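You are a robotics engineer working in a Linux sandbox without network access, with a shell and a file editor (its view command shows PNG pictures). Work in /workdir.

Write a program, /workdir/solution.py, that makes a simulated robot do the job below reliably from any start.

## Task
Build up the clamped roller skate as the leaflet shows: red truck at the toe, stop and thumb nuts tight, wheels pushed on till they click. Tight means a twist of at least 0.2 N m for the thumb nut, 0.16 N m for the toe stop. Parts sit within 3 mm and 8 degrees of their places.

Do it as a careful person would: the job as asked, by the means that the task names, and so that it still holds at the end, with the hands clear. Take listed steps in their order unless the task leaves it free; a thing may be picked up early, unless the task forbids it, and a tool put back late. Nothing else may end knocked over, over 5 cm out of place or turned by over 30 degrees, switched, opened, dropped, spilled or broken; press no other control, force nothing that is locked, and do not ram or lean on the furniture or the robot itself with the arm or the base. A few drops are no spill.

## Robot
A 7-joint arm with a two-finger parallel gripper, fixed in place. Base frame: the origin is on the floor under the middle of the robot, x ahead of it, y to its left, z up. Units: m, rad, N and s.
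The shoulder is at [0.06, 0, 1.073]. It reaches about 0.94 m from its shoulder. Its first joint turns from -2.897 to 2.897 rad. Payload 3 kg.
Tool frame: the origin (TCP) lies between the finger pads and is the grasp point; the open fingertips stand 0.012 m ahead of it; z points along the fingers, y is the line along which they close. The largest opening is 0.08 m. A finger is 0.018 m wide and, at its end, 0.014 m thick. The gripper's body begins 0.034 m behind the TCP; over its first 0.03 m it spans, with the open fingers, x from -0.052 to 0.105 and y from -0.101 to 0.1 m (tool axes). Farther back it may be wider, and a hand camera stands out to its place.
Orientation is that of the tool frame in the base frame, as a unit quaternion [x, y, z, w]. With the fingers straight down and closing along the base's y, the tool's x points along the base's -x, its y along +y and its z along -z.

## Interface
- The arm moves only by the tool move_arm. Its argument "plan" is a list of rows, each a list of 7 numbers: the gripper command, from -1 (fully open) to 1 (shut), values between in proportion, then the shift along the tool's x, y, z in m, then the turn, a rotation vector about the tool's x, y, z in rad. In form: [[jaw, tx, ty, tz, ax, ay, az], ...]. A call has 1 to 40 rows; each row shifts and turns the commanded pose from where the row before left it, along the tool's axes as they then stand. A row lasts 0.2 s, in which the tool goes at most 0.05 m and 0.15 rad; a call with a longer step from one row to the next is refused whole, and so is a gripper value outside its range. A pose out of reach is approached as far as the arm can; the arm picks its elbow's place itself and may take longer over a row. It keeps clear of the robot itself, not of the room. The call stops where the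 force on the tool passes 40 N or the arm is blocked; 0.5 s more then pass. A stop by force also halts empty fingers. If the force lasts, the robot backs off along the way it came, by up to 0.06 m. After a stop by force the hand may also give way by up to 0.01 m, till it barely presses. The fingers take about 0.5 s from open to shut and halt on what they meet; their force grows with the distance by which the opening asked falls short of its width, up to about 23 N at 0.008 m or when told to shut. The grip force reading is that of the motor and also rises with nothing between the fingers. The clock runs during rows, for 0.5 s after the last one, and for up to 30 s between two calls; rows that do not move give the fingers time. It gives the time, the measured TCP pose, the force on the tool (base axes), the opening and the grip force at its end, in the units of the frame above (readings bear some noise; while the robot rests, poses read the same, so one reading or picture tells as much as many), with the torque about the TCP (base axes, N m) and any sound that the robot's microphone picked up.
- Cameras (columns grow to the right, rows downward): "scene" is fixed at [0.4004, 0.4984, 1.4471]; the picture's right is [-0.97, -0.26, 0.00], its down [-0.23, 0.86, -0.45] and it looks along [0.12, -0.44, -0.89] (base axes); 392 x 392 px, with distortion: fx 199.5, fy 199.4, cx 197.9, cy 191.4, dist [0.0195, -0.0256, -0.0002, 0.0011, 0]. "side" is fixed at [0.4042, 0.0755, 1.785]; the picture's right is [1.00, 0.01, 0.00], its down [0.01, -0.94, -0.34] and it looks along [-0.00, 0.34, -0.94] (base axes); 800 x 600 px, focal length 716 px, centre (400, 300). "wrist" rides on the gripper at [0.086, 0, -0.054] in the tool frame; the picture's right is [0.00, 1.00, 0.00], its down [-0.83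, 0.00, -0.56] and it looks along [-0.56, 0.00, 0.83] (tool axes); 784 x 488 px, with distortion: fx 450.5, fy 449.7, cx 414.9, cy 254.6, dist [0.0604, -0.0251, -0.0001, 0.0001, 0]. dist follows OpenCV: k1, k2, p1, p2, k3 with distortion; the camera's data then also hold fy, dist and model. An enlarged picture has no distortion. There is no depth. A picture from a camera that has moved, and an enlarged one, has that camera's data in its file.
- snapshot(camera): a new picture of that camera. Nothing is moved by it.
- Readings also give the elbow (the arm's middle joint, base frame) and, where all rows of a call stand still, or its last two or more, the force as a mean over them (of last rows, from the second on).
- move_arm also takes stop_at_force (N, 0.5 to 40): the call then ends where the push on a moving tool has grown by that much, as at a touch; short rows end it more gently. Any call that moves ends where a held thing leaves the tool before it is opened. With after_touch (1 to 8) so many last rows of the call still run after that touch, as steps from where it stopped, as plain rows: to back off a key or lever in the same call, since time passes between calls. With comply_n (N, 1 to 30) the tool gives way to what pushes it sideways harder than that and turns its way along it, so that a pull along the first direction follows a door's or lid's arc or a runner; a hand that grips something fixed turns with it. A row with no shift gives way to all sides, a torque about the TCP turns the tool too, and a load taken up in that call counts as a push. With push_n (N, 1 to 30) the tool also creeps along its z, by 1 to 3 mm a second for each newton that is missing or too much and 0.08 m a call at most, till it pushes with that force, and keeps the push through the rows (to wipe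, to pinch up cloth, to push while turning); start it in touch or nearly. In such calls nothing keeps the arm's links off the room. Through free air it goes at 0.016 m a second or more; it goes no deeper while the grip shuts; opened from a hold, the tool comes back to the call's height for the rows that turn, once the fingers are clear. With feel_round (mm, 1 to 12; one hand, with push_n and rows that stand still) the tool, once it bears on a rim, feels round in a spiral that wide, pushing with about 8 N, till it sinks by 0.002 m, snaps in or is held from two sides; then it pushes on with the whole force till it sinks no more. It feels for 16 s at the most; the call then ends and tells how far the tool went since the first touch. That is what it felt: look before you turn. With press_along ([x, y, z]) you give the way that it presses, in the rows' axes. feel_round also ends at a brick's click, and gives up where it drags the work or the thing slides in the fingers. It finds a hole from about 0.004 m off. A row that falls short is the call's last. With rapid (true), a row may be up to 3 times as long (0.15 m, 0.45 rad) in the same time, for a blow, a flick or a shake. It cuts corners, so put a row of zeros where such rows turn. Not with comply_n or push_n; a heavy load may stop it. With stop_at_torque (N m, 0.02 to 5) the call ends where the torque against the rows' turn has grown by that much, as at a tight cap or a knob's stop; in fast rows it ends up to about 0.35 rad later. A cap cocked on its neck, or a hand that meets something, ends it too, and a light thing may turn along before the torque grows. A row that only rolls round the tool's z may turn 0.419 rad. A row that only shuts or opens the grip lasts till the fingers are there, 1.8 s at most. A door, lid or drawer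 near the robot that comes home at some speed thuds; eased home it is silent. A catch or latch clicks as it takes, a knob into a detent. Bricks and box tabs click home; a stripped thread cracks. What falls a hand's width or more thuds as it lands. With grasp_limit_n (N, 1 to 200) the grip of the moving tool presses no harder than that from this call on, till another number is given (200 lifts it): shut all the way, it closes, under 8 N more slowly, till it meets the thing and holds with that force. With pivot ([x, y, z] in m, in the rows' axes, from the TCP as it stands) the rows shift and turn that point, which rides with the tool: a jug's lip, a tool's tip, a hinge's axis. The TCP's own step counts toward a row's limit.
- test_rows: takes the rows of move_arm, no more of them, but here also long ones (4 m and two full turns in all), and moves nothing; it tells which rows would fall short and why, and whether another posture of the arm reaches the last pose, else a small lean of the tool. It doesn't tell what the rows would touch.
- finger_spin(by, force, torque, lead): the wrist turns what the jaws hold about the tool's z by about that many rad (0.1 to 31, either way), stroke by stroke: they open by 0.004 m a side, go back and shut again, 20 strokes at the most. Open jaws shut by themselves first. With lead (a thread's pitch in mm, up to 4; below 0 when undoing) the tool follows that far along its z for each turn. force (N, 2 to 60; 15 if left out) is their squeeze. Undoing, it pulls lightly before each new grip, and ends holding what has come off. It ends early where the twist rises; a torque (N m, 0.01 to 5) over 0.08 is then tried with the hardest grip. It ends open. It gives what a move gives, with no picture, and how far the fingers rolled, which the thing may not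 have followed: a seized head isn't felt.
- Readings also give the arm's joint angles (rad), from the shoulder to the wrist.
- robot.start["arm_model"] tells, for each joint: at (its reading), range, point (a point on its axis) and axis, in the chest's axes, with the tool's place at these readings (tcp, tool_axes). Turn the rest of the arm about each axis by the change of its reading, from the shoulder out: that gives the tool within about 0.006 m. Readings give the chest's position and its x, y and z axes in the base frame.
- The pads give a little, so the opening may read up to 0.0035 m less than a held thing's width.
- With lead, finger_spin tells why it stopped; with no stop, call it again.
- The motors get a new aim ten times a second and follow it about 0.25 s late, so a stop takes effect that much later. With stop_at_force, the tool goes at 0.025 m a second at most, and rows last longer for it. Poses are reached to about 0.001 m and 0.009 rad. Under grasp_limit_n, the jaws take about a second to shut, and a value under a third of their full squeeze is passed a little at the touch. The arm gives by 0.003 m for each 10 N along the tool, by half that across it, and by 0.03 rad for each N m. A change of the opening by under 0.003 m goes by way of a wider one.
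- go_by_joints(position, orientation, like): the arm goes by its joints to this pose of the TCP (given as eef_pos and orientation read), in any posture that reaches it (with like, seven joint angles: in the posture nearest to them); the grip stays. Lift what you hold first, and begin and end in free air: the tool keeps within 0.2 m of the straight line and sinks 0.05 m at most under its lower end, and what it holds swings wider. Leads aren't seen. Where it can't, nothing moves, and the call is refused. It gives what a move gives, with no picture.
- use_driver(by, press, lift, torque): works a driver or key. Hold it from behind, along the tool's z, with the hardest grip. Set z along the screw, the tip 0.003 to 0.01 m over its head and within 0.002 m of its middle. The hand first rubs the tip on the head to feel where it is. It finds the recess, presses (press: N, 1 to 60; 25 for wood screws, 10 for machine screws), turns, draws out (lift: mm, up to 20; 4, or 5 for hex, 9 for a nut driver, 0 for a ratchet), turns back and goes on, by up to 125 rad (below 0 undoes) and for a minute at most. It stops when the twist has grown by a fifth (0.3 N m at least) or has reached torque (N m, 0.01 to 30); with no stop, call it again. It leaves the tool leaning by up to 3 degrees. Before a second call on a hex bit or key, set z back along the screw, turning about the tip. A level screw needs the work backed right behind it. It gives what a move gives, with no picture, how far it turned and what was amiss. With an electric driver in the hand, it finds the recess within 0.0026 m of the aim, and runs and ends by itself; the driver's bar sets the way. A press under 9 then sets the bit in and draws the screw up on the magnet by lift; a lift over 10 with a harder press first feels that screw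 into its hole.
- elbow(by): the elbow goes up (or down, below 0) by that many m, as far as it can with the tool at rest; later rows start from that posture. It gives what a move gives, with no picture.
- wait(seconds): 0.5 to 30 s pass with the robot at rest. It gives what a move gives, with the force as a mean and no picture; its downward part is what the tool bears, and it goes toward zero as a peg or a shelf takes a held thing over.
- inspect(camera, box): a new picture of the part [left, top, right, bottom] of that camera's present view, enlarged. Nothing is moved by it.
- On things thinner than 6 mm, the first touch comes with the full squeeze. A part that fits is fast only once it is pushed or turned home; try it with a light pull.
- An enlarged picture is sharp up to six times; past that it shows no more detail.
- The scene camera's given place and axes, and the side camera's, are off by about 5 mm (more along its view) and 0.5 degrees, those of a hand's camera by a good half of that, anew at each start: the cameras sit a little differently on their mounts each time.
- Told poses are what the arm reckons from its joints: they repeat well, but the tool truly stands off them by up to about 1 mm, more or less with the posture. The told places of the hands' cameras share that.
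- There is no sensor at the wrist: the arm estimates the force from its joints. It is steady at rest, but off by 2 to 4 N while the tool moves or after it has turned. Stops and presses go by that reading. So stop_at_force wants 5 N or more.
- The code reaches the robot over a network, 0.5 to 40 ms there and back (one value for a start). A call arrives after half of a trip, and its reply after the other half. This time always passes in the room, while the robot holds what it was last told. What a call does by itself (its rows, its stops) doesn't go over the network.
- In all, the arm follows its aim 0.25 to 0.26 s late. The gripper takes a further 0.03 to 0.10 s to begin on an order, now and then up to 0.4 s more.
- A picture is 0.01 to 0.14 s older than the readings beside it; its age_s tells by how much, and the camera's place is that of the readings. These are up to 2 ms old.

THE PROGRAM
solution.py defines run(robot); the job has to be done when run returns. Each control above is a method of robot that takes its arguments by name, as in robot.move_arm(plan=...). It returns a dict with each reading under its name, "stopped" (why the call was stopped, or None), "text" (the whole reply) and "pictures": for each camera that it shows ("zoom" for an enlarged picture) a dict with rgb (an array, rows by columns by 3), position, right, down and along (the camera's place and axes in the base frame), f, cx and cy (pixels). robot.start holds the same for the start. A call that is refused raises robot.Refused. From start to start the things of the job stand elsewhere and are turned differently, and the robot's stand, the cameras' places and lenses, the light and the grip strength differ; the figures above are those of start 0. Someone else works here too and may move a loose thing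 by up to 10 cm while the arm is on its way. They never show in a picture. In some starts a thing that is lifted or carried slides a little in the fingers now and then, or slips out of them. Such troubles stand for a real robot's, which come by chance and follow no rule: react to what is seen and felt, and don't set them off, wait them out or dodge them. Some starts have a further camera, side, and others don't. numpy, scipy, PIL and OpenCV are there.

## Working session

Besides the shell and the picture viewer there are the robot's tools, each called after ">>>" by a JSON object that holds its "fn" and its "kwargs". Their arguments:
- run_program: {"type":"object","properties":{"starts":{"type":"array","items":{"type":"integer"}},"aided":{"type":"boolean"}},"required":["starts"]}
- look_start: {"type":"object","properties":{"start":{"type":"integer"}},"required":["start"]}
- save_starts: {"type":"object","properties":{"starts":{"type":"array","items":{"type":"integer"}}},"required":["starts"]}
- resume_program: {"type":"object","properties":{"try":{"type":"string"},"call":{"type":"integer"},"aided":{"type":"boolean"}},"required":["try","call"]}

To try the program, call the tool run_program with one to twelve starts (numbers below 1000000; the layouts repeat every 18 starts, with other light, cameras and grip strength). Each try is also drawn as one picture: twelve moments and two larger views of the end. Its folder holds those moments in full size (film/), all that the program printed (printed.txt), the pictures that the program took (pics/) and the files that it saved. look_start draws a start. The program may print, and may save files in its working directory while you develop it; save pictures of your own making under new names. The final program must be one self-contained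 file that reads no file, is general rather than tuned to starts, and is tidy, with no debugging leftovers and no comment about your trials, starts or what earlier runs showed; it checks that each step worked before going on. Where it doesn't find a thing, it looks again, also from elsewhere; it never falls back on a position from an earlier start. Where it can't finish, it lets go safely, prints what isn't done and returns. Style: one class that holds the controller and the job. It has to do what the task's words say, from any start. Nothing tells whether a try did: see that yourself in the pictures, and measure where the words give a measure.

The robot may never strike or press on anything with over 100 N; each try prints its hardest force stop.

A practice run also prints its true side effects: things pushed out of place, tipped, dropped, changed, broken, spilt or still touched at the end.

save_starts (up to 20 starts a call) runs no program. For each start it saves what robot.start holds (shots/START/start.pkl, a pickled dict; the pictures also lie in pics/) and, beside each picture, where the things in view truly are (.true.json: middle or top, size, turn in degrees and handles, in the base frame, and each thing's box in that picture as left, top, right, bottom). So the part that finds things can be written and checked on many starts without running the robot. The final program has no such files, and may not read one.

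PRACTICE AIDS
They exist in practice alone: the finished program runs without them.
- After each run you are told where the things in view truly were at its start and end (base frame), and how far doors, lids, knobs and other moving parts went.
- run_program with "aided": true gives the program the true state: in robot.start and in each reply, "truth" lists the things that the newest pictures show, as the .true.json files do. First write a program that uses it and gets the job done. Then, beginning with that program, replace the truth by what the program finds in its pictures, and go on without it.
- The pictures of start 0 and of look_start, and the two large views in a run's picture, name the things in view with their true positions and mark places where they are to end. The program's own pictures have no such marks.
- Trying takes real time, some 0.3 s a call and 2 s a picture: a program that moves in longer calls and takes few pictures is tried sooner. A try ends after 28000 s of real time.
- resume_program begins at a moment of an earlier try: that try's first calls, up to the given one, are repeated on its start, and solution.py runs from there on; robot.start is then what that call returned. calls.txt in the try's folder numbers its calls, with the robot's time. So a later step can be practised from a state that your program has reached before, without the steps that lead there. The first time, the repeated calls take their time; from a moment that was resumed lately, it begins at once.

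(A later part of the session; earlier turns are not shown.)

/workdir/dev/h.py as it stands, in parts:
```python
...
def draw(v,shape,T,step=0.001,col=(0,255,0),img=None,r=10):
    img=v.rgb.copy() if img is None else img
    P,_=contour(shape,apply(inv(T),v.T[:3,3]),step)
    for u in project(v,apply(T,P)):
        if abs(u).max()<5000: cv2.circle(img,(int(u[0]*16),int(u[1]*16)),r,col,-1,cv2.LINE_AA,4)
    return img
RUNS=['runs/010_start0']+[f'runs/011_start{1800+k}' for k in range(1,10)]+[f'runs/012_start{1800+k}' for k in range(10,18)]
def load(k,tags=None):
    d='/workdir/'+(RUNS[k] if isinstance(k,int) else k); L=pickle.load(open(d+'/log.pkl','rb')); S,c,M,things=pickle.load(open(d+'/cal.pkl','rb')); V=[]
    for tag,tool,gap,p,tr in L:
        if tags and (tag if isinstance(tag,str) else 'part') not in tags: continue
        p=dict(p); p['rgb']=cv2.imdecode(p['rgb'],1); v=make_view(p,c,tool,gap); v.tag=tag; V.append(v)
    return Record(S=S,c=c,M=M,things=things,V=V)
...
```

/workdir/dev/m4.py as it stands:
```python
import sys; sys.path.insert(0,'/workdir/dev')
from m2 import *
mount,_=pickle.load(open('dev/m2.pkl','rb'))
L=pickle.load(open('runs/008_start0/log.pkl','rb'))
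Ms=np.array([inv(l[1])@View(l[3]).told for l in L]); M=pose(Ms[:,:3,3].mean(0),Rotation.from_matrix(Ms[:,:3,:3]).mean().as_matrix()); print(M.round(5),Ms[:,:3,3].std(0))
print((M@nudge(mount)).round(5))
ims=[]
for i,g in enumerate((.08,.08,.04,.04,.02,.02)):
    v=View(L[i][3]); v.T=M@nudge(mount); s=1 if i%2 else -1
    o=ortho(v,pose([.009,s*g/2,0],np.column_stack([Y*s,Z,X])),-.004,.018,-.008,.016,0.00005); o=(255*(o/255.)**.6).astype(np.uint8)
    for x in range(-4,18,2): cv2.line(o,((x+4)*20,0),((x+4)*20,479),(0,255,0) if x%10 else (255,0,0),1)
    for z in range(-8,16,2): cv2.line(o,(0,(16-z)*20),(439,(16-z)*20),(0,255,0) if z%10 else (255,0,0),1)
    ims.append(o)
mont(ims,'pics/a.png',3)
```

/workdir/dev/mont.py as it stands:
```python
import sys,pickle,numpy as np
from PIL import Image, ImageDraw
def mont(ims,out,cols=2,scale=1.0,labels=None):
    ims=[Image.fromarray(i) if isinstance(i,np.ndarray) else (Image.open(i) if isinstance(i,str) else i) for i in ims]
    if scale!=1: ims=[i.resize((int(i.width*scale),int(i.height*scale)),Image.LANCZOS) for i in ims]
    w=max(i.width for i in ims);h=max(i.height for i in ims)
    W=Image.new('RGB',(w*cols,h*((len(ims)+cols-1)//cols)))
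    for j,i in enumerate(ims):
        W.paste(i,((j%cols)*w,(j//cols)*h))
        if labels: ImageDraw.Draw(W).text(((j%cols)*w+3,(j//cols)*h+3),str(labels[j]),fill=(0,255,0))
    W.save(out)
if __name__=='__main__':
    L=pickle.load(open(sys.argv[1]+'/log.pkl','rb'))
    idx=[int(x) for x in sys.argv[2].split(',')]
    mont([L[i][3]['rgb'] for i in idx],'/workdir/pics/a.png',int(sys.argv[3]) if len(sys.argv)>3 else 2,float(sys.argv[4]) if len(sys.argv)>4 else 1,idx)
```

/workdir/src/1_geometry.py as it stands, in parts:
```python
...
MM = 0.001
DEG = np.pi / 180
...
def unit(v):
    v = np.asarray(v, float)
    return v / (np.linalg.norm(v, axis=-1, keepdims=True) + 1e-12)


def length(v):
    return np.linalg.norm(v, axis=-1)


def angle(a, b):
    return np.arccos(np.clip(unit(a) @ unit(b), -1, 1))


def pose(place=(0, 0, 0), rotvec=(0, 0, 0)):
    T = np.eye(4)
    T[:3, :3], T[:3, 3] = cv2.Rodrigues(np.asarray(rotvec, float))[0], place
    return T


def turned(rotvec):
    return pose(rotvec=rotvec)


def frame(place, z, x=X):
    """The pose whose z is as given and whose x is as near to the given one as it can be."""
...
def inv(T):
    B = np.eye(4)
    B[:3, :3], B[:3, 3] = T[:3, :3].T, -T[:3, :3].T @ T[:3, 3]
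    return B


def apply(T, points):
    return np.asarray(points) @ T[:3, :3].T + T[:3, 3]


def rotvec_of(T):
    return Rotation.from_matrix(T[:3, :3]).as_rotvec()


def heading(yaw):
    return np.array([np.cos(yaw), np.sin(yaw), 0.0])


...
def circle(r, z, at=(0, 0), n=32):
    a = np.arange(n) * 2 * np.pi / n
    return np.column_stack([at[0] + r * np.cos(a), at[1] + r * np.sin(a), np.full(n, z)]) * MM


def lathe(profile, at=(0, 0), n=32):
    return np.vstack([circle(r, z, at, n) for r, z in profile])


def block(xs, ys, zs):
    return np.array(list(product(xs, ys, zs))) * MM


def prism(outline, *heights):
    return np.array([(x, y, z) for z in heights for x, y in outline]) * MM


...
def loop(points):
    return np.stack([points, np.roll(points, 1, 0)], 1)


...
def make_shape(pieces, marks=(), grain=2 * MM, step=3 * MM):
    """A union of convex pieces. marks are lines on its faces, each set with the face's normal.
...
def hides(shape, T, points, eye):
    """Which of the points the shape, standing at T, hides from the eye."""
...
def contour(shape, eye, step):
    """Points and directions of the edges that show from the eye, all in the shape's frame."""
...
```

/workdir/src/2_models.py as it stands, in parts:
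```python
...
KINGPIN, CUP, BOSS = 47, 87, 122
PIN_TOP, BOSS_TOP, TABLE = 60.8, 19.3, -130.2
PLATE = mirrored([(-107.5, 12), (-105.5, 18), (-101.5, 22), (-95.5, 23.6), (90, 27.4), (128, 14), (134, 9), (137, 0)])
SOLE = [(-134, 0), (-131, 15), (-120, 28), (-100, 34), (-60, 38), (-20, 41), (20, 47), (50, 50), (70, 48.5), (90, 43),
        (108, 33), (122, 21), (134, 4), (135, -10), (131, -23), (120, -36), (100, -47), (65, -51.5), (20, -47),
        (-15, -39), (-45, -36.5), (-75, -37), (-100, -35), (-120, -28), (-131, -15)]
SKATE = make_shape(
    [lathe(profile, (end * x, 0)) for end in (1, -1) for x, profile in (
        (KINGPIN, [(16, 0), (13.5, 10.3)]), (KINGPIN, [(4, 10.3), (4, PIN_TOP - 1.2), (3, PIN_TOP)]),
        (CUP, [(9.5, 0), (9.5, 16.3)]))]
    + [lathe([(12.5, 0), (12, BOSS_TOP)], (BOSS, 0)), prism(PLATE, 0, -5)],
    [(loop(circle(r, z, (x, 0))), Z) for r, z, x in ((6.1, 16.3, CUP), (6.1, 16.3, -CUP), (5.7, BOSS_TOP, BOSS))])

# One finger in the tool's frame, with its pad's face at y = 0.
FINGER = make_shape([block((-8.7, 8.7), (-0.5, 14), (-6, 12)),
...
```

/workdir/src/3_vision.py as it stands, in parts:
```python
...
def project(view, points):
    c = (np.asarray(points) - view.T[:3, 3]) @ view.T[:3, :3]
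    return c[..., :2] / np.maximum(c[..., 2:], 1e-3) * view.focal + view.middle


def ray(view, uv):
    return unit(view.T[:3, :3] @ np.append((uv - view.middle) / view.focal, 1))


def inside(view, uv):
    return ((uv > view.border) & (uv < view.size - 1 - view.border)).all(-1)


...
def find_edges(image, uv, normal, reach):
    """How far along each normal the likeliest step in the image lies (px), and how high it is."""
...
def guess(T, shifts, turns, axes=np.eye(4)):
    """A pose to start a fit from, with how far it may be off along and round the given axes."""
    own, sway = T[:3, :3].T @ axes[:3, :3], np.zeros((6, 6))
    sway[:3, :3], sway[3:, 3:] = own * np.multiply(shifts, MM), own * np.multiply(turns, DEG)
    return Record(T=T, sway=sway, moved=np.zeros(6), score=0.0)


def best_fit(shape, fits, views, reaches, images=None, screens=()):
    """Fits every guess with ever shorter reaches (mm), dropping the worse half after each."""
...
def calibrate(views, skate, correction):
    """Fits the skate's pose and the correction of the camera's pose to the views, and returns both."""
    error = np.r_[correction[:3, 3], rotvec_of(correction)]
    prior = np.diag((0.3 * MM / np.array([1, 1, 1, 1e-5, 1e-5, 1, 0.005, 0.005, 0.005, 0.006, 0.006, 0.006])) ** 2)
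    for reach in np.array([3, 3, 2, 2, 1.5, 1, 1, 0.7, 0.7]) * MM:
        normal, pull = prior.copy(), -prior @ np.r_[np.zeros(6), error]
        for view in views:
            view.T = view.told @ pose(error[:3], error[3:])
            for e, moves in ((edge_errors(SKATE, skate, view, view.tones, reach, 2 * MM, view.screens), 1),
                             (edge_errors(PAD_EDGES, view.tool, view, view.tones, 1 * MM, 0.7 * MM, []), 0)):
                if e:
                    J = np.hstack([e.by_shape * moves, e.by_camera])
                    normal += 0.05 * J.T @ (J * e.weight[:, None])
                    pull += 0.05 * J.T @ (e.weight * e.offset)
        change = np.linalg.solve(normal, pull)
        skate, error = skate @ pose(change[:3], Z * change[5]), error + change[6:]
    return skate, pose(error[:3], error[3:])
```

View /workdir/pics/a.png

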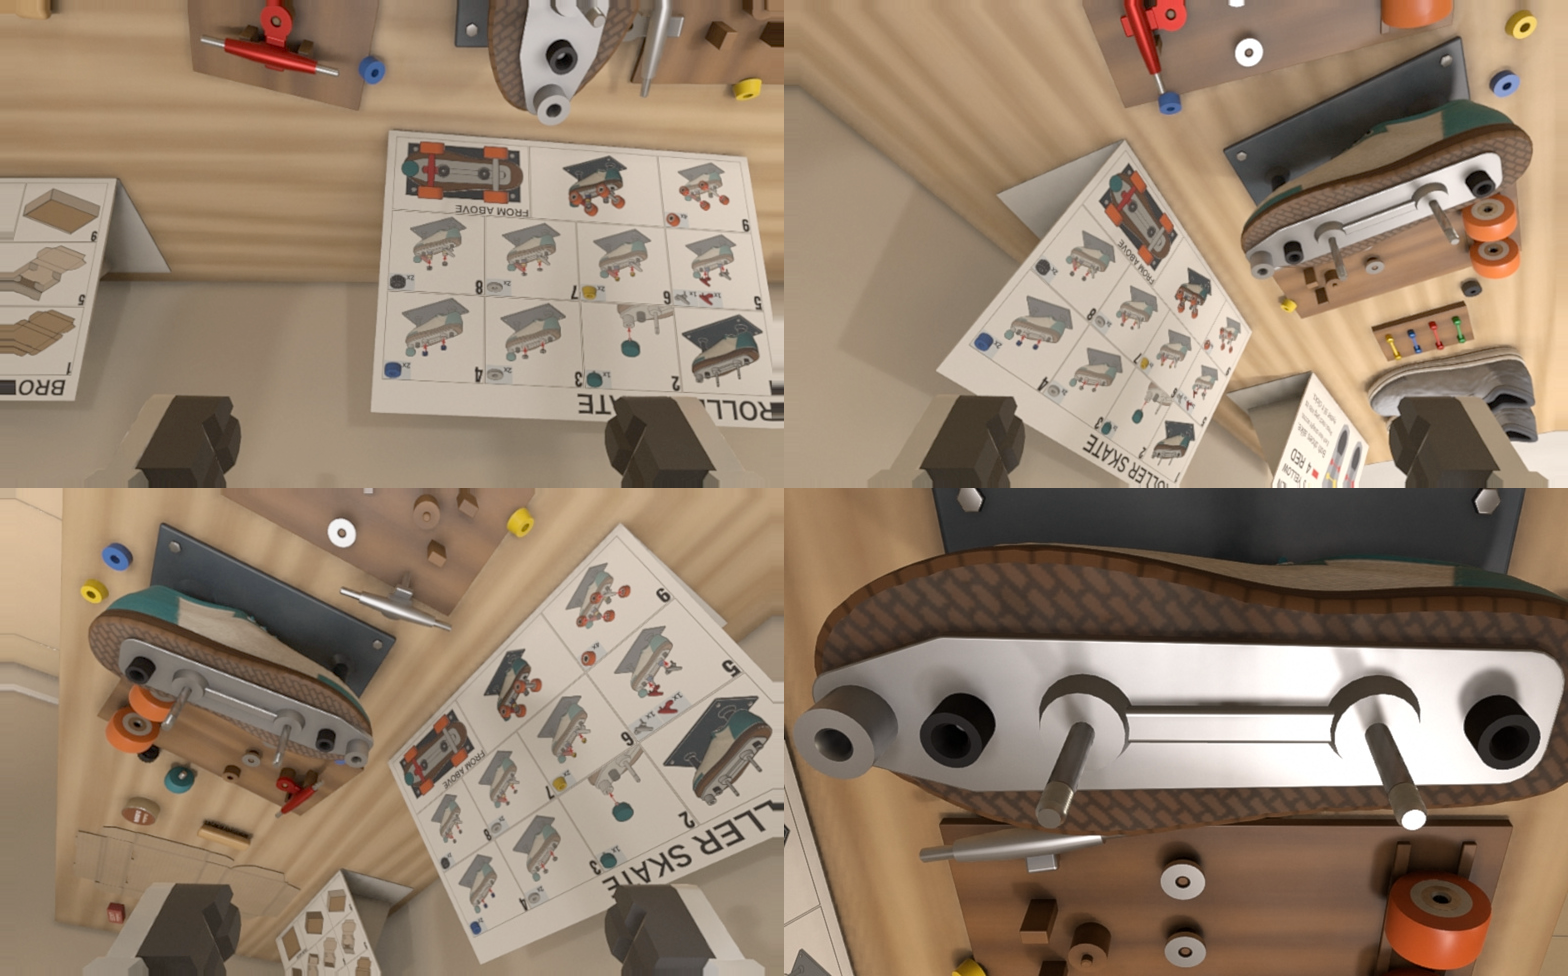

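View /workdir/pics/b.png

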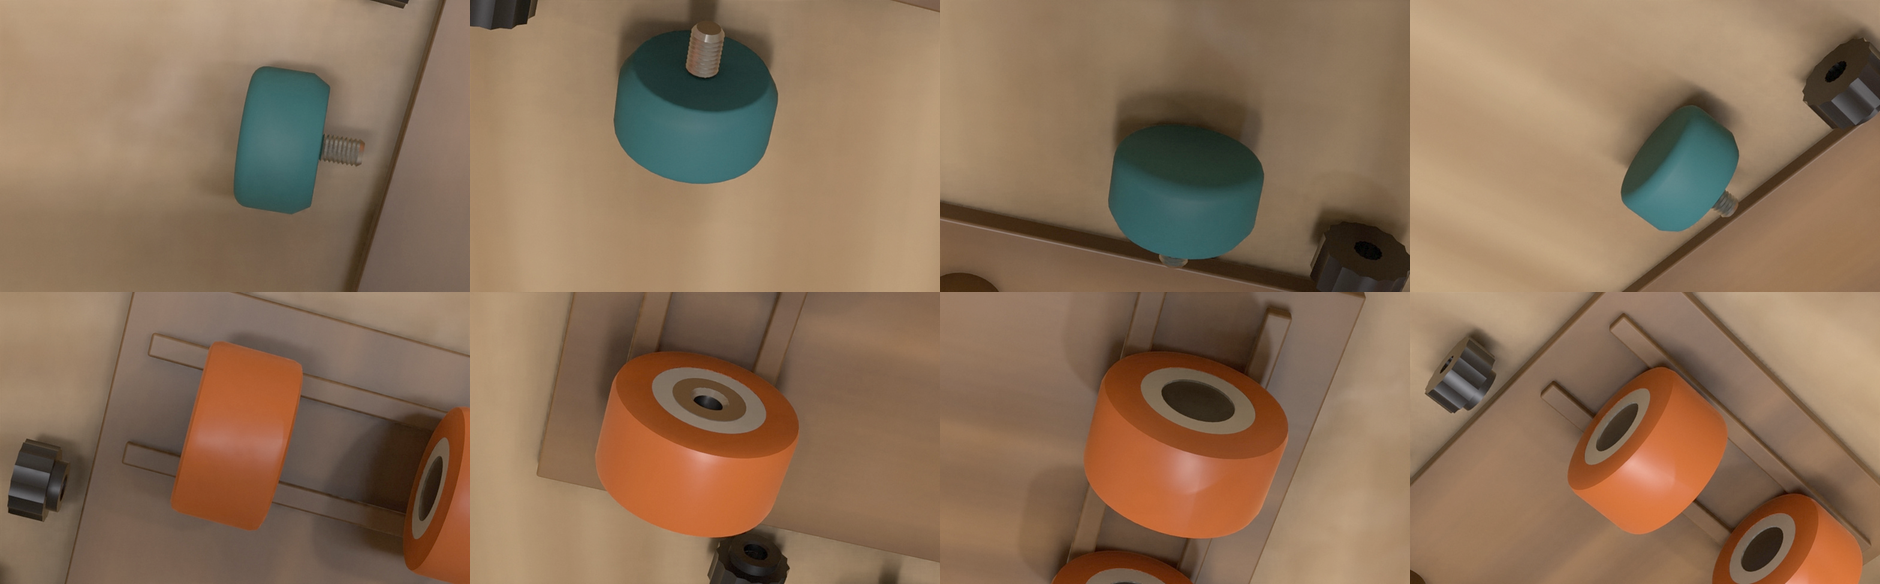

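```bash
cd /workdir; cat > dev/meas.py <<'EOF'
from h import *
from scipy.spatial import cKDTree
def measure(make,par,T,V,reaches,free=np.ones(6),step=.0007,quiet=False):
    names=list(par); q=np.array([par[k] for k in names],float); q0=q.copy()
    for reach in reaches:
        S=make(**dict(zip(names,q))); S2=[make(**dict(zip(names,q+.1*e))) for e in np.eye(len(q))]; Js=[];R=[];W=[]
        for v in V:
            eye=apply(inv(T),v.T[:3,3]); P,t=contour(S,eye,step); uv=project(v,apply(T,P)); ok=inside(v,uv)
            for o,at in v.screens: ok&=~hides(o,at,apply(T,P),v.T[:3,3])
            P,t,uv=P[ok],t[ok],uv[ok]
            if len(P)<5: continue
            n=unit(project(v,apply(T,P+t*1e-4))-uv)[:,::-1]*[1,-1]; sc=v.focal[0]/apply(inv(v.T)@T,P)[:,2]*MM
            o,g=find_edges(v.tones,uv,n,max(2.5,reach*sc.mean()))
            J=[((project(v,apply(T@pose(e[:3]*1e-5,e[3:]*1e-4),P))-uv)*n).sum(1)/sc*100*f for e,f in zip(np.eye(6),free)]
            for s2 in S2:
                P2,t2=contour(s2,eye,step/3); u2=project(v,apply(T,P2)); d2=unit(project(v,apply(T,P2+t2*1e-4))-u2)
                i=cKDTree(P2).query(P)[1]; n2=d2[i][:,::-1]*[1,-1]; dot=(n2*n).sum(1); c=((u2[i]-uv)*n2).sum(1)*np.sign(dot)/sc/.1
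                J.append(np.where((abs(c)<1.6)&(abs(dot)>.9),c,0))
            Js.append(np.array(J).T); R.append(o/sc); W.append(np.clip((g-.03)/.1,0,1)/(1+(o/sc/reach/.35)**2)**2)
        J,r,w=np.vstack(Js),np.concatenate(R),np.concatenate(W)
        d=np.linalg.solve(J.T@(J*w[:,None])+np.eye(J.shape[1])*.5,J.T@(w*r)-np.r_[np.zeros(6),(q-q0)*.1])
        T=T@pose(d[:3]*MM*free[:3],d[3:6]*.01*free[3:]); q+=d[6:]
    print('res',np.median(abs(r)).round(3),{k:float(round(a,2)) for k,a in zip(names,q)},T[:3,3].tolist(),T[:3,2])
    return make(**dict(zip(names,q))),T
def tri(V,uvs):
    A=np.zeros((3,3));b=np.zeros(3)
    for v,u in zip(V,uvs):
        d=ray(v,np.array(u,float)); M=np.eye(3)-np.outer(d,d); A+=M; b+=M@v.T[:3,3]
    return np.linalg.solve(A,b)
EOF
cat > dev/t9.py <<'EOF'
from meas import *
D=load('runs/013_start0'); B=inv(D.S); LV=[v for v in D.V if v.tag=='leaflet']
c1=tri(LV,[(389,130),(1128-784,140),(388,762-488)]); c2=tri(LV,[(746,157),(1252-784,330),(619,523-488)]); c3=tri(LV,[(371,412),(937-784,371),(481,963-488)]); c4=tri(LV[1:2]*1+[LV[1]],[(998-784,193)]*2) if 0 else None
for c in (c1,c2,c3): print(apply(B,c)*1000)
print(length(c1-c2),length(c1-c3),np.degrees(angle(c3-c1,Z)))
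def stop(r0,r1,r2,r3,z0,z1,z2,z3,rs): return make_shape([lathe([(r0,z0),(r1,z1),(r2,z2),(r3,z3)]),lathe([(rs-1,0),(rs,1),(rs,z0)])],step=.02)
V=[v for v in D.V if v.tag=='stop']
p=tri(V,[(285/.6,140/.6),(225/.6,115/.6),(248/.6,185/.6),(268/.6,168/.6)]); tip=tri(V[:2],[(363/.6,153/.6),(237/.6,27/.6)])
S,T=measure(stop,dict(r0=17,r1=20,r2=19,r3=16,z0=12,z1=15,z2=30,z3=33,rs=4),frame(tip,p-tip),V,[3,2,2,1.5,1,1,.7,.7])
ims=[draw(v,S,T,.0007) for v in V]; print(apply(B,T[:3,3])*1000)
def wheel(r,r1,w,w1,hub,cap,brg,bore): return make_shape([lathe([(r1,-w),(r,-w1),(r,w1),(r1,w)],n=48)],[(loop(circle(x,s*w)),s*Z) for x,s in((hub,1),(hub,-1),(cap,1),(brg,-1),(bore,-1))],step=.02)
V=[v for v in D.V if v.tag=='wheel']
S,T=measure(wheel,dict(r=28,r1=26.5,w=15,w1=13,hub=17,cap=11,brg=11,bore=4.3),frame([.519,.218,.776],heading(-60*DEG)),V,[2,1.5,1,1,.7,.7])
mont(ims+[draw(v,S,T,.0007) for v in V],'pics/a.png',4,.6)
EOF
python3 dev/t9.py
```

```text
[ 219.321 -131.513 -123.754]
[ 254.508  285.268 -126.819]
[ 370.17  -143.383  135.364]
0.4182752829896854 0.30006334983351796 30.280764138556176
res 0.164 {'r0': 16.88, 'r1': 19.8, 'r2': 19.96, 'r3': 17.49, 'z0': 11.97, 'z1': 14.28, 'z2': 31.3, 'z3': 33.89, 'rs': 3.93} [0.66636135287436, 0.14516544438777002, 0.761523936155046] [ 0.603 -0.792 -0.094]
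[ -41.093 -289.937 -108.144]
res 0.173 {'r': 27.94, 'r1': 26.95, 'w': 14.25, 'w1': 11.8, 'hub': 17.56, 'cap': 10.43, 'brg': 11.0, 'bore': 4.3} [0.519604776038467, 0.21763320563283003, 0.7756328051771868] [ 0.501 -0.866  0.008]
```

View /workdir/pics/a.png

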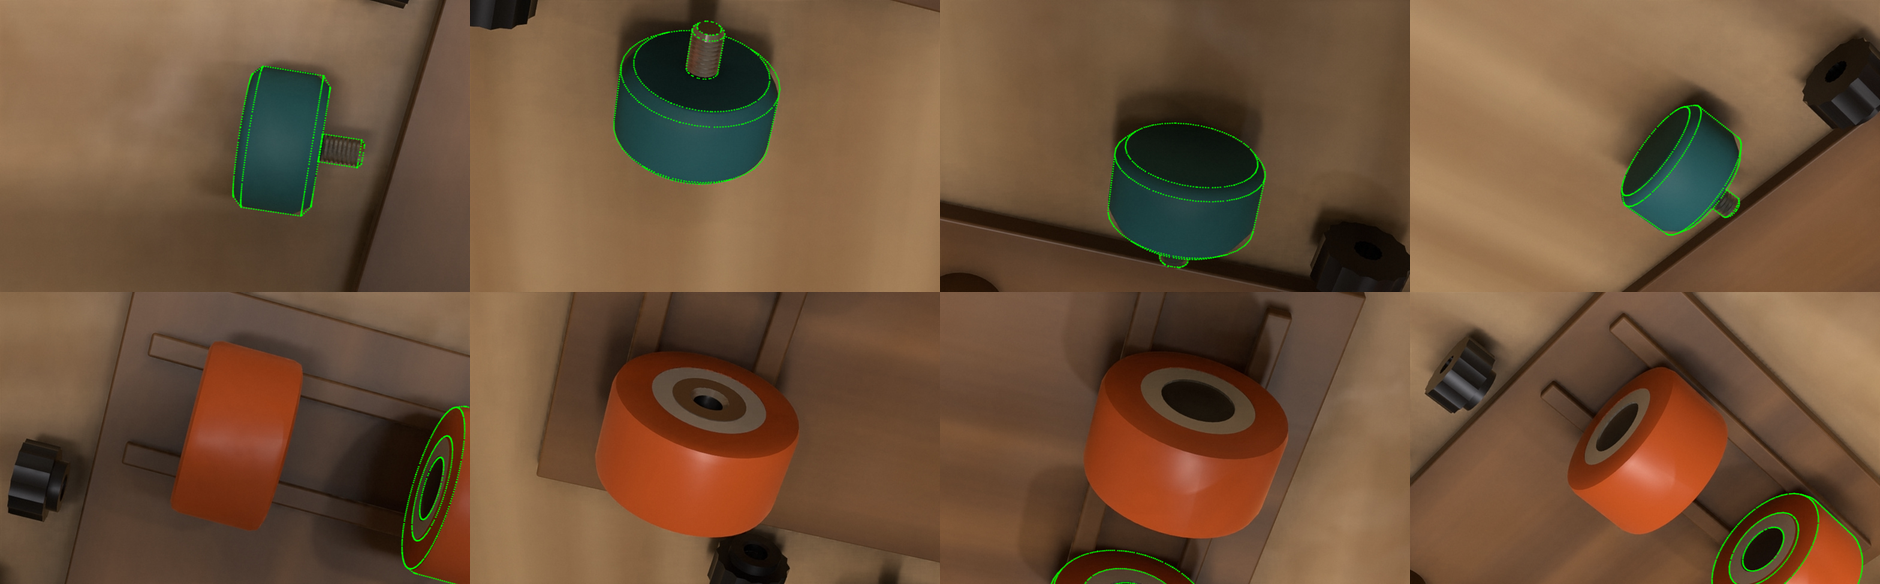

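```bash
cd /workdir; cat > dev/t9.py <<'EOF'
from meas import *
D=load('runs/013_start0'); B=inv(D.S)
def wheel(r,r1,w,w1,w2,wc,hub,cap,brg,bore): return make_shape([lathe([(17.5,-w),(r1,-w2),(r,-w1),(r,w1),(r1,w2),(17.5,w)],n=48)],[(loop(circle(x,s*z)),s*Z) for x,s,z in((hub,1,w),(hub,-1,w),(cap,1,wc),(brg,-1,w),(bore,-1,w))],step=.02)
V=[v for v in D.V if v.tag=='wheel']
S,T=measure(wheel,dict(r=28,r1=26.5,w=15,w2=14,w1=12,wc=15,hub=17.5,cap=11,brg=11,bore=4.5),frame([.56,.149,.776],heading(-60*DEG)),V,[2,1.5,1,1,.7,.7,.5,.5])
ims=[draw(v,S,T,.001) for v in V]
BOOT=make_shape([np.vstack([prism(SOLE,-6,-20),prism([(x*.93,y*.85) for x,y in SOLE],-45),block((-115,-10),(-30,30),[-100])])]+[lathe([(r,-122),(r,-50)],(x,0),12) for x,r in((-75,18),(85,10))])
LV=[v for v in D.V if v.tag=='leaflet']
for v in LV[1:]+[v for v in load(0,['survey']).V][1:3]:
    im=draw(v,BOOT,D.S,.003,img=(255*(v.rgb/255.)**.7).astype(np.uint8),r=5); u=project(v,apply(D.S,[0,0,-.06])).astype(int); x0=np.clip(u[0]-225,0,784-450); y0=np.clip(u[1]-140,0,488-280)
    ims.append(cv2.resize(im[y0:y0+280,x0:x0+450],(784,488),interpolation=cv2.INTER_CUBIC))
mont(ims[1:3]+ims[4:],'pics/a.png',2,.9)
EOF
python3 dev/t9.py
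```

```text
res 0.059 {'r': 28.02, 'r1': 27.19, 'w': 14.96, 'w2': 14.03, 'w1': 11.57, 'wc': 14.79, 'hub': 16.97, 'cap': 10.88, 'brg': 11.06, 'bore': 5.69} [0.5602713525351082, 0.1487911423238322, 0.7759089119514355] [ 0.508 -0.861  0.002]
```

View /workdir/pics/a.png

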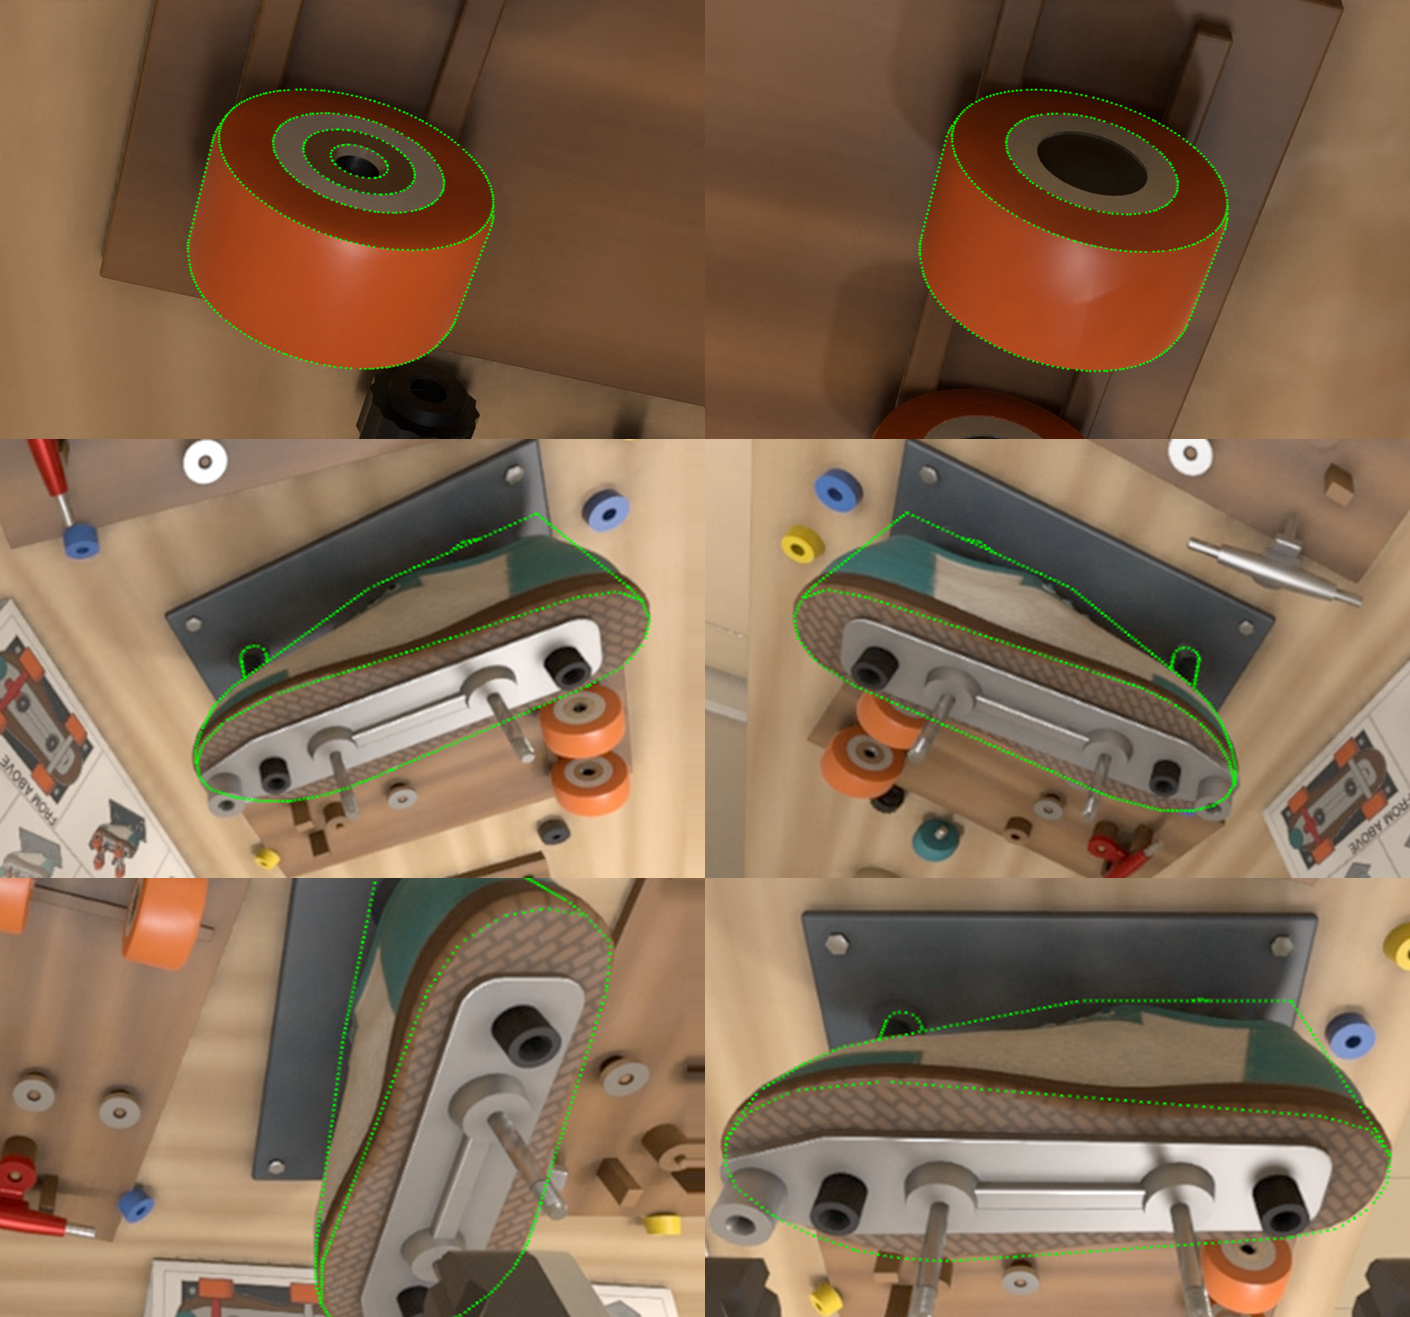

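```bash
cd /workdir; grep -n "def " -A7 dev/m3.py dev/m4.py | grep -v "^--" | cut -c1-260 | head -50
```

```text
dev/m3.py:9:def frame(p,z,x=X):
dev/m3.py-10-    z=unit(z); y=unit(np.cross(z,x)); return pose(p,np.column_stack([np.cross(y,z),y,z]))
dev/m3.py:11:def go(make,par,T,ls,fix=1e-6):
dev/m3.py-12-    V=[mk(l) for l in ls]
dev/m3.py-13-    S,T,x=measure(make,par,T,V,[3,3,2,2,1.5,1,.8,.6,.5],fixpose=np.array([1e-6]*5+[fix]),step=.0005)
dev/m3.py-14-    return [draw(v,S,T) for v in V]
dev/m3.py-15-ring=lambda r0,r1,h,ri: Shape([lathe([(r0,0),(r1,h)])],[(circle(ri,h),Z),(circle(ri,0),-Z)])
dev/m3.py-16-ims+=go(ring,dict(r0=11.5,r1=11.5,h=12,ri=4.5),pose([.369,.269,.740]),[L[34],L[36],L[38]],1)[:1]
dev/m3.py-17-ims+=go(ring,dict(r0=11.5,r1=9.5,h=12,ri=4.5),pose([.394,.217,.740]),[L[34],L[36],L[38]],1)[:1]
dev/m3.py-18-ims+=go(ring,dict(r0=12.5,r1=12.5,h=4,ri=4.5),pose([.666,.257,.758]),[L[48],L[50],L[45]],1)[:1]
dev/m3.py:22:def truck(rr,hr,ri,hx,hz,r0,r1,r2,l,ra,la,w,x0,x1,z1,zb,px,rp,pz,wy,wx):
dev/m3.py-23-    lie=lambda P: P[:,[0,2,1]]+np.array([hx,0,hz])*MM
dev/m3.py-24-    return Shape([lathe([(rr,0),(rr,hr)]),lie(lathe([(r2,-l),(r1,-l/2),(r0,0),(r1,l/2),(r2,l)],n=24)),lie(lathe([(ra-1,-la),(ra,1-la),(ra,la-1),(ra-1,la)],n=24)),
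dev/m3.py-25-       block((10,x0),(-w,w),(0,hr)),block((x0,x1),(-w,w),(zb,z1)),block((hx-wx,hx+wx),(-wy,wy),(zb,hz)),lathe([(rp-1,pz),(rp,pz+1),(rp,zb)],(px,0),24)],[(circle(ri,hr),Z),(circle(ri,0),-Z)])
dev/m3.py-26-a=np.radians(30); e=np.array([np.cos(a),np.sin(a),0])
dev/m3.py-27-par=dict(rr=14,hr=6,ri=5,hx=28,hz=18,r0=8,r1=7.3,r2=5.5,l=40,ra=4,la=58,w=8,x0=16,x1=45,z1=9,zb=0,px=40,rp=4,pz=-18,wy=13,wx=5)
dev/m3.py-28-ims+=go(truck,par,frame(np.array([.731,.295,.768])-e*.0155,Z,e),[L[46],L[48],L[50],L4[8],L4[10]])[1:]
dev/m3.py-29-mont(ims,'pics/a.png',3,.66)
```

```bash
cd /workdir; python3 - <<'EOF'
s=open('src/2_models.py').read()
i=s.index('# One finger')
s=s[:i]+'''OUTLINE = np.vstack([loop(prism(PLATE, 0)), loop(prism(SOLE, 0))])
BOOT = make_shape([np.vstack([prism(SOLE, -6, -20), prism(np.multiply(SOLE, (0.93, 0.85)), -45),
                              block((-110, -20), (-25, 25), [-92])]),
                   lathe([(18, TABLE), (18, -80)], (-75, 0), 12), lathe([(10, TABLE), (10, -50)], (85, 0), 12)])
BASE = make_shape([block((-130, 130), (-65, 65), (TABLE, TABLE + 8))]
                  + [lathe([(7, TABLE + 8), (7, TABLE + 12)], at, 6) for at in product((-111, 111), (-50, 50))])

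# A parts board's frame lies on the middle of its top, with the wheels' rails toward -x.
BOARD = make_shape(
    [block((-165, 165), (-85, 85), (-8, 0)), lathe([(12, 0), (12, 20)], (85, 0), 16)]
    + [block((x - 3, x + 3), (-75, 75), (0, 4)) for x in (-140, -102)]
    + [block((106, 118), (y - 5, y + 5), (0, 30)) for y in (-26, 26)]
    + [lathe([(7, 0), (7, 10)], (25, 0), 12)], grain=4 * MM)
BOARD_OUTLINE = np.vstack([loop(prism([(-x, -y), (x, -y), (x, y), (-x, y)], 0)) + X * at * MM
                           for x, y, at in ((165, 85, 0), (3, 75, -140), (3, 75, -102))])
STOP_HOLDER = make_shape([lathe([(11, 0), (11, 18)], (25, -55), 12)])

# The leaflet's frame lies on the table under the middle of its front edge.
LEAFLET = make_shape([np.vstack([block((0, 3), (-210, 210), [3]), block((151, 154), (-210, 210), [263])])],
                     grain=5 * MM, step=7 * MM)


def holes(radius, bottom, top):
    return [(loop(circle(radius, bottom)), -Z), (loop(circle(radius, top)), Z)]


def hanger(profile):
    return lathe(profile, n=24)[:, [0, 2, 1]] + np.array([27, 0, 18]) * MM


# A part's frame lies on its hole or stem, at the end that goes on first, and it goes on along -z.
WASHER = make_shape([lathe([(12.9, 0), (12.9, 4)])], holes(4.5, 0, 4))
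BARREL = make_shape([lathe([(12, 0), (12, 12)])], holes(4.5, 0, 12))
CONE = make_shape([lathe([(12, 0), (9.85, 12)])], holes(4.5, 0, 12))
NUT = make_shape([lathe([(9, 0), (9, 4)]), lathe([(13.2, 4), (13.2, 16)])], holes(4.3, 0, 16))
STOP = make_shape([lathe([(3, 0), (4, 1), (4, 12)], n=16), lathe(
    [(16.6, 12), (18.5, 12.9), (19.8, 14.5), (20, 16), (20, 31), (19.1, 32.9), (17.2, 34)])], grain=3 * MM)
WHEEL = make_shape([lathe([(17, 0), (27.2, 1), (28, 3.4), (28, 26.6), (27.2, 29), (17, 30)], n=40)],
                   holes(17, 0, 30) + holes(11, 0, 30) + holes(5.6, 0, 30)[:1], grain=3 * MM)
TRUCK = make_shape(
    [lathe([(13.5, 0), (13.5, 7)]), block((10, 44), (-8.75, 8.75), (0, 7)), block((22.8, 31.2), (-13.9, 13.9), (0, 18)),
     hanger([(6.15, -40), (7.8, -20), (8.15, 0), (7.8, 20), (6.15, 40)]),
     hanger([(3, -61), (4, -60), (4, 60), (3, 61)]), lathe([(2.5, -20), (3.6, -19), (3.6, 0)], (40, 0), 16)],
    holes(4.9, 0, 7), grain=3 * MM)

'''+s[i:]
s=s.replace("(5.7, BOSS_TOP, BOSS))])\n\n","(5.7, BOSS_TOP, BOSS))])\n")
open('src/2_models.py','w').write(s)
EOF
cat > dev/truthfit.py <<'EOF'
from h import *
SH={'washer':WASHER,'blue':BARREL,'yellow':CONE,'nut':NUT,'red':TRUCK,'silver':TRUCK,'wheel':WHEEL,'stop':STOP}
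kind=lambda n:[k for k in('washer','blue','yellow','nut','red','silver','wheel','stop') if k in n][0]
def centred(sh,p,R): return pose(p)@R@pose(-sh.centre)
if __name__=='__main__':
  G={}
  for k in range(18):
    D=load(k); V=[v for v in D.V if v.tag=='survey']; out=[]; scr=[(BOOT,D.S)]
    for t in D.things:
        if not any(x in t['name'] for x in('cushion','truck','nut','wheel','toe')): continue
        kd=kind(t['name']); sh=SH[kd]; p=np.array(t['centre'])-Z*.0007; tilt=t['tilt']*DEG
        W=[v for v in D.V if not isinstance(v.tag,str) and length(v.tag[1]-p)<.005]
        if sh is TRUCK: Rs=[turned(heading(a)*tilt)@turned(Z*(t['yaw']+b)*DEG) for a in (np.arange(8)*45*DEG if tilt else [0]) for b in (0,90,180,270)]
        else: Rs=[turned(heading(a)*tt) for tt in {tilt,np.pi-tilt} for a in (np.arange(12)*30*DEG if tilt else [0])]
        f=best_fit(sh,[guess(centred(sh,p,R),2,10) for R in Rs],W or V,[4,4,3,2,1.5,1,1],screens=scr)
        out.append((kd,f.T,f.score,t)); e=(apply(f.T,sh.centre)-p)*1000
        if kd not in('washer','wheel') or W: 
            if f.score<.45 or length(e)>1.8 or abs(angle(f.T[:3,2],Z)-tilt)>4*DEG: print(k,kd,round(f.score,2),e.round(1),t['tilt'],round(angle(f.T[:3,2],Z)/DEG))
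    G[k]=out
  pickle.dump(G,open('dev/truth.pkl','wb'))
EOF
time timeout 570 python3 dev/truthfit.py
```

```text
0 washer 0.51 [ 0.8  0.3 -1. ] 0 180
0 blue 0.72 [ 0.5  0.7 -1.7] 0 180
0 yellow 0.78 [ 1.  -0.2 -2.1] 38 38
0 blue 0.76 [ 1.2  0.2 -2.2] 35 35
0 yellow 0.87 [ 1.   0.7 -1.7] 0 0
0 nut 0.44 [ 0.4 -0.2 -1.6] 0 1
0 wheel 0.13 [-0.2 -0.5  1. ] 90 88
1 silver 0.39 [ 0.2  0.4 -1.6] 13 13
1 blue 0.35 [-1.  -0.6  0.2] 0 177
1 red 0.43 [-0.8 -0.7 -0.4] 31 31
1 yellow 0.76 [-0.   1.5  1.2] 31 32
1 nut 0.45 [-0.7 -0.7 -0.2] 0 1
1 nut 0.38 [-0.8 -0.5 -0.2] 0 1
2 washer 0.76 [-0.8  0.2  0.8] 0 180
2 blue 0.77 [-0.5  0.6 -0.5] 0 180
3 silver 0.19 [ 0.5 -1.5 -0.9] 30 28
3 red 0.44 [-0.4 -0.1 -0.3] 30 30
3 nut 0.44 [-0.  -0.4  0.2] 0 1
3 nut 0.41 [-0.8 -0.9 -0.2] 0 1
4 washer 0.51 [ 0.1  0.1 -2.8] 0 178
4 blue 0.53 [ 0.4 -0.1 -3. ] 0 179
4 silver 0.11 [-0.2  0.2 -0.1] 40 41
4 yellow 0.37 [ 0.4  0.3 -4.3] 0 1
4 blue 0.37 [-0.9 -0.9 -3. ] 0 179
4 red 0.32 [-0.4 -0.3 -2.1] 0 1
4 yellow 0.71 [-0.2 -0.4 -2.7] 0 1
4 nut 0.47 [ 0.1  0.3 -2.8] 0 1
4 nut 0.5 [-1.  -0.7 -1.7] 38 38
5 washer 0.76 [ 0.5 -0.5 -1.2] 0 180
5 blue 0.76 [ 0.5 -0.7 -2.3] 0 180
5 silver 0.3 [ 0.6  0.1 -2.4] 30 30
5 yellow 0.79 [ 1.1 -0.1 -2.7] 0 0
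5 blue 0.74 [ 0.1 -0.5 -2. ] 0 180
5 red 0.55 [ 0.3 -1.2 -1.4] 0 1
5 yellow 0.81 [ 0.2 -0.6 -1.9] 0 0
5 nut 0.5 [ 0.5 -1.  -1.5] 0 0
5 nut 0.43 [ 0.7 -0.2 -2.8] 0 3
6 blue 0.49 [ 0.1  0.8 -0.9] 0 180
6 blue 0.74 [-0.   1.2 -1. ] 0 180
6 red 0.43 [-1.2  0.9 -0.9] 0 1
6 nut 0.43 [-0.1  0.6 -0.9] 0 0
6 wheel 0.13 [ 0.6 -0.  -0.4] 90 91
6 nut 0.44 [-0.6  1.5 -0.7] 0 2
7 washer 0.73 [-0.5  1.1  1.8] 0 0
7 blue 0.74 [-0.7  0.8  1.9] 0 180
7 silver 0.31 [-0.5  2.  -0.5] 21 19
7 blue 0.63 [0.2 0.8 1.6] 0 179
7 red 0.45 [-0.6  1.7  1.2] 0 1
7 nut 0.32 [-1.6  1.1  1.9] 34 30
8 blue 0.79 [ 0.1  0.8 -0.7] 32 148
8 yellow 0.79 [-0.   1.1 -1.7] 0 0
9 washer 0.63 [-0.2  0.3 -0.5] 0 179
9 blue 0.42 [-0.3  0.4 -1.2] 0 178
9 silver 0.27 [ 0.1  1.3 -2.2] 21 20
9 blue 0.55 [-0.3  0.2 -0.6] 0 180
9 nut 0.42 [ 0.   0.1 -0.9] 0 1
9 wheel 0.13 [-0.1 -0.   0.9] 90 89
10 washer 0.66 [0.1 0.2 0.1] 0 180
10 blue 0.64 [-0.3 -0.1 -0. ] 0 179
10 silver 0.33 [-1.3 -0.3 -1.1] 21 21
10 blue 0.4 [-0.2  0.1 -2. ] 0 0
10 red 0.46 [-0.9  0.  -1.7] 21 21
10 wheel 0.22 [-0.7  0.1  0. ] 90 91
11 blue 0.57 [ 0.4 -0.1 -1.3] 25 155
11 silver 0.53 [-0.5  0.9 -2.2] 21 20
11 yellow 0.84 [-0.3 -0.1 -1.9] 0 0
11 blue 0.73 [ 0.1 -0.1 -1.6] 0 180
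11 red 0.5 [-0.3  0.8 -1.9] 26 26
11 yellow 0.58 [ 0.2  0.4 -1.8] 0 0
11 nut 0.36 [ 0.2 -0.1 -1.5] 0 2
12 blue 0.81 [ 0.3  0.7 -0.8] 0 180
12 red 0.39 [ 0.6  1.7 -1. ] 30 30
12 nut 0.45 [ 0.7  1.  -0.7] 0 2
13 washer 0.49 [-0.1 -0.5  1.8] 0 0
13 blue 0.8 [-0.5 -0.3  1.4] 0 180
13 silver 0.54 [-1.  -1.5  2. ] 0 1
13 blue 0.66 [-0.2 -0.8  2.4] 42 138
13 yellow 0.68 [-0.1 -0.9  1.9] 0 0
13 nut 0.51 [-0.7 -1.1  2. ] 0 1
13 wheel 0.68 [ 0.1 -0.7  1.9] 90 90
13 nut 0.43 [-0.7 -0.3  1.3] 0 2
14 silver 0.6 [-0.8  0.8 -2.2] 21 21
14 blue 0.62 [-0.5 -0.4 -0.9] 0 180
14 red 0.6 [-1.3  0.  -1.3] 0 0
14 yellow 0.85 [ 0.2 -0.  -2.2] 0 1
15 washer 0.76 [ 0.8 -0.  -0.7] 0 180
15 silver 0.54 [ 1.4  0.6 -2.7] 21 21
15 blue 0.77 [ 0.3 -0.3 -1. ] 0 180
15 red 0.45 [-0.2 -0.5 -1.5] 0 0
15 nut 0.39 [ 0.  -0.1 -1.1] 0 1
15 wheel 0.22 [ 0.5  0.1 -0.5] 90 91
16 washer 0.51 [-0.5 -0.3  0.5] 0 180
16 blue 0.44 [-0.5 -0.3 -0.4] 34 33
16 silver 0.56 [-1.6 -1.1  0.1] 0 1
16 red 0.58 [-2.  -0.5 -0.8] 0 0
16 nut 0.27 [-1.3 -0.3  0.8] 0 3
16 wheel 0.15 [-0.4 -1.1  1. ] 90 89
17 washer 0.71 [-0.3  0.8  0.3] 0 180
17 silver 0.35 [-0.2  1.5 -0.8] 31 30
17 red 0.52 [-1.   0.6 -1.6] 21 21
17 nut 0.44 [0.3 0.5 0.7] 35 36
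real	1m10.303s
user	1m8.914s
sys	0m1.323s
```

```bash
cd /workdir; cat > dev/recal.py <<'EOF'
from h import *
src=open('/workdir/src/3_vision.py').read().replace("[1, 1, 1, 1e-5, 1e-5, 1,","[1, 1, 1e-7, 1e-5, 1e-5, 1,"); exec(src)
for k in range(18):
    D=load(k,['skate','pad']); S=D.S.copy(); S[2,3]=.8697
    S,c=calibrate(D.V,S,D.c); print(k,(c[:3,3]*1000).round(1),(rotvec_of(c)*1000).round(1),round(best_fit(SKATE,[guess(S,.01,.01)],D.V,[1]).score,2),end='; ')
    pickle.dump((S,c,D.M,D.things),open(RUNS[k]+'/cal.pkl','wb'))
EOF
python3 dev/recal.py > /dev/null; sed -i 's/Z\*.0007/Z*.0003/; s/if f.score<.45 or length(e)>1.8 or abs(angle(f.T\[:3,2\],Z)-tilt)>4\*DEG/if f.score<.33 or length(e)>2 or abs(np.sin(angle(f.T[:3,2],Z))-np.sin(tilt))>4*DEG/' dev/truthfit.py; timeout 500 python3 dev/truthfit.py
cat > dev/t10.py <<'EOF'
from truthfit import *
G=pickle.load(open('dev/truth.pkl','rb')); ims=[];lab=[]
for k,want in ((0,'wheel'),(9,'wheel'),(3,'silver'),(4,'silver'),(9,'silver'),(16,'nut'),(1,'blue'),(4,'yellow')):
    D=load(k,['part'])
    kd,T,sc,t=min((g for g in G[k] if g[0]==want and any(length(v.tag[1]-g[3]['centre'])<.005 for v in D.V)),key=lambda g:g[2])
    for v in D.V:
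        if length(v.tag[1]-t['centre'])<.005: ims.append(draw(v,SH[kd],T,.002,img=(255*(v.rgb/255.)**.7).astype(np.uint8),r=22)); lab.append((k,kd,round(float(sc),2)))
mont(ims,'pics/a.png',4,.5,lab)
EOF
python3 dev/t10.py
```

```text
0 wheel 0.13 [ 0.1 -0.6  0.9] 90 87
3 silver 0.19 [ 0.5 -1.5 -1.2] 30 29
4 silver 0.1 [-0.5  0.6 -0.8] 40 40
5 silver 0.32 [ 0.4 -0.  -0.9] 30 30
6 wheel 0.11 [ 0.3 -0.2 -0.2] 90 92
7 silver 0.32 [-0.5  2.1 -1.7] 21 18
7 yellow 0.79 [ 0.2  1.2 -2. ] 0 0
7 nut 0.29 [-0.6  0.6  0.6] 34 34
9 silver 0.24 [ 0.2  1.5 -1.4] 21 20
9 wheel 0.14 [-0.5 -0.7  1. ] 90 88
10 blue 0.46 [-0.3  0.2 -2. ] 0 0
10 wheel 0.24 [-0.7  0.2 -0.1] 90 91
12 red 0.41 [ 0.6  1.7 -0.9] 30 29
15 silver 0.56 [ 1.4  0.6 -1.6] 21 21
15 wheel 0.23 [0.5 0.1 0.4] 90 91
16 red 0.58 [-2.  -0.4 -0.6] 0 0
16 nut 0.26 [-1.3 -0.4  0.9] 0 3
16 wheel 0.15 [-0.3 -1.1  1. ] 90 88
```

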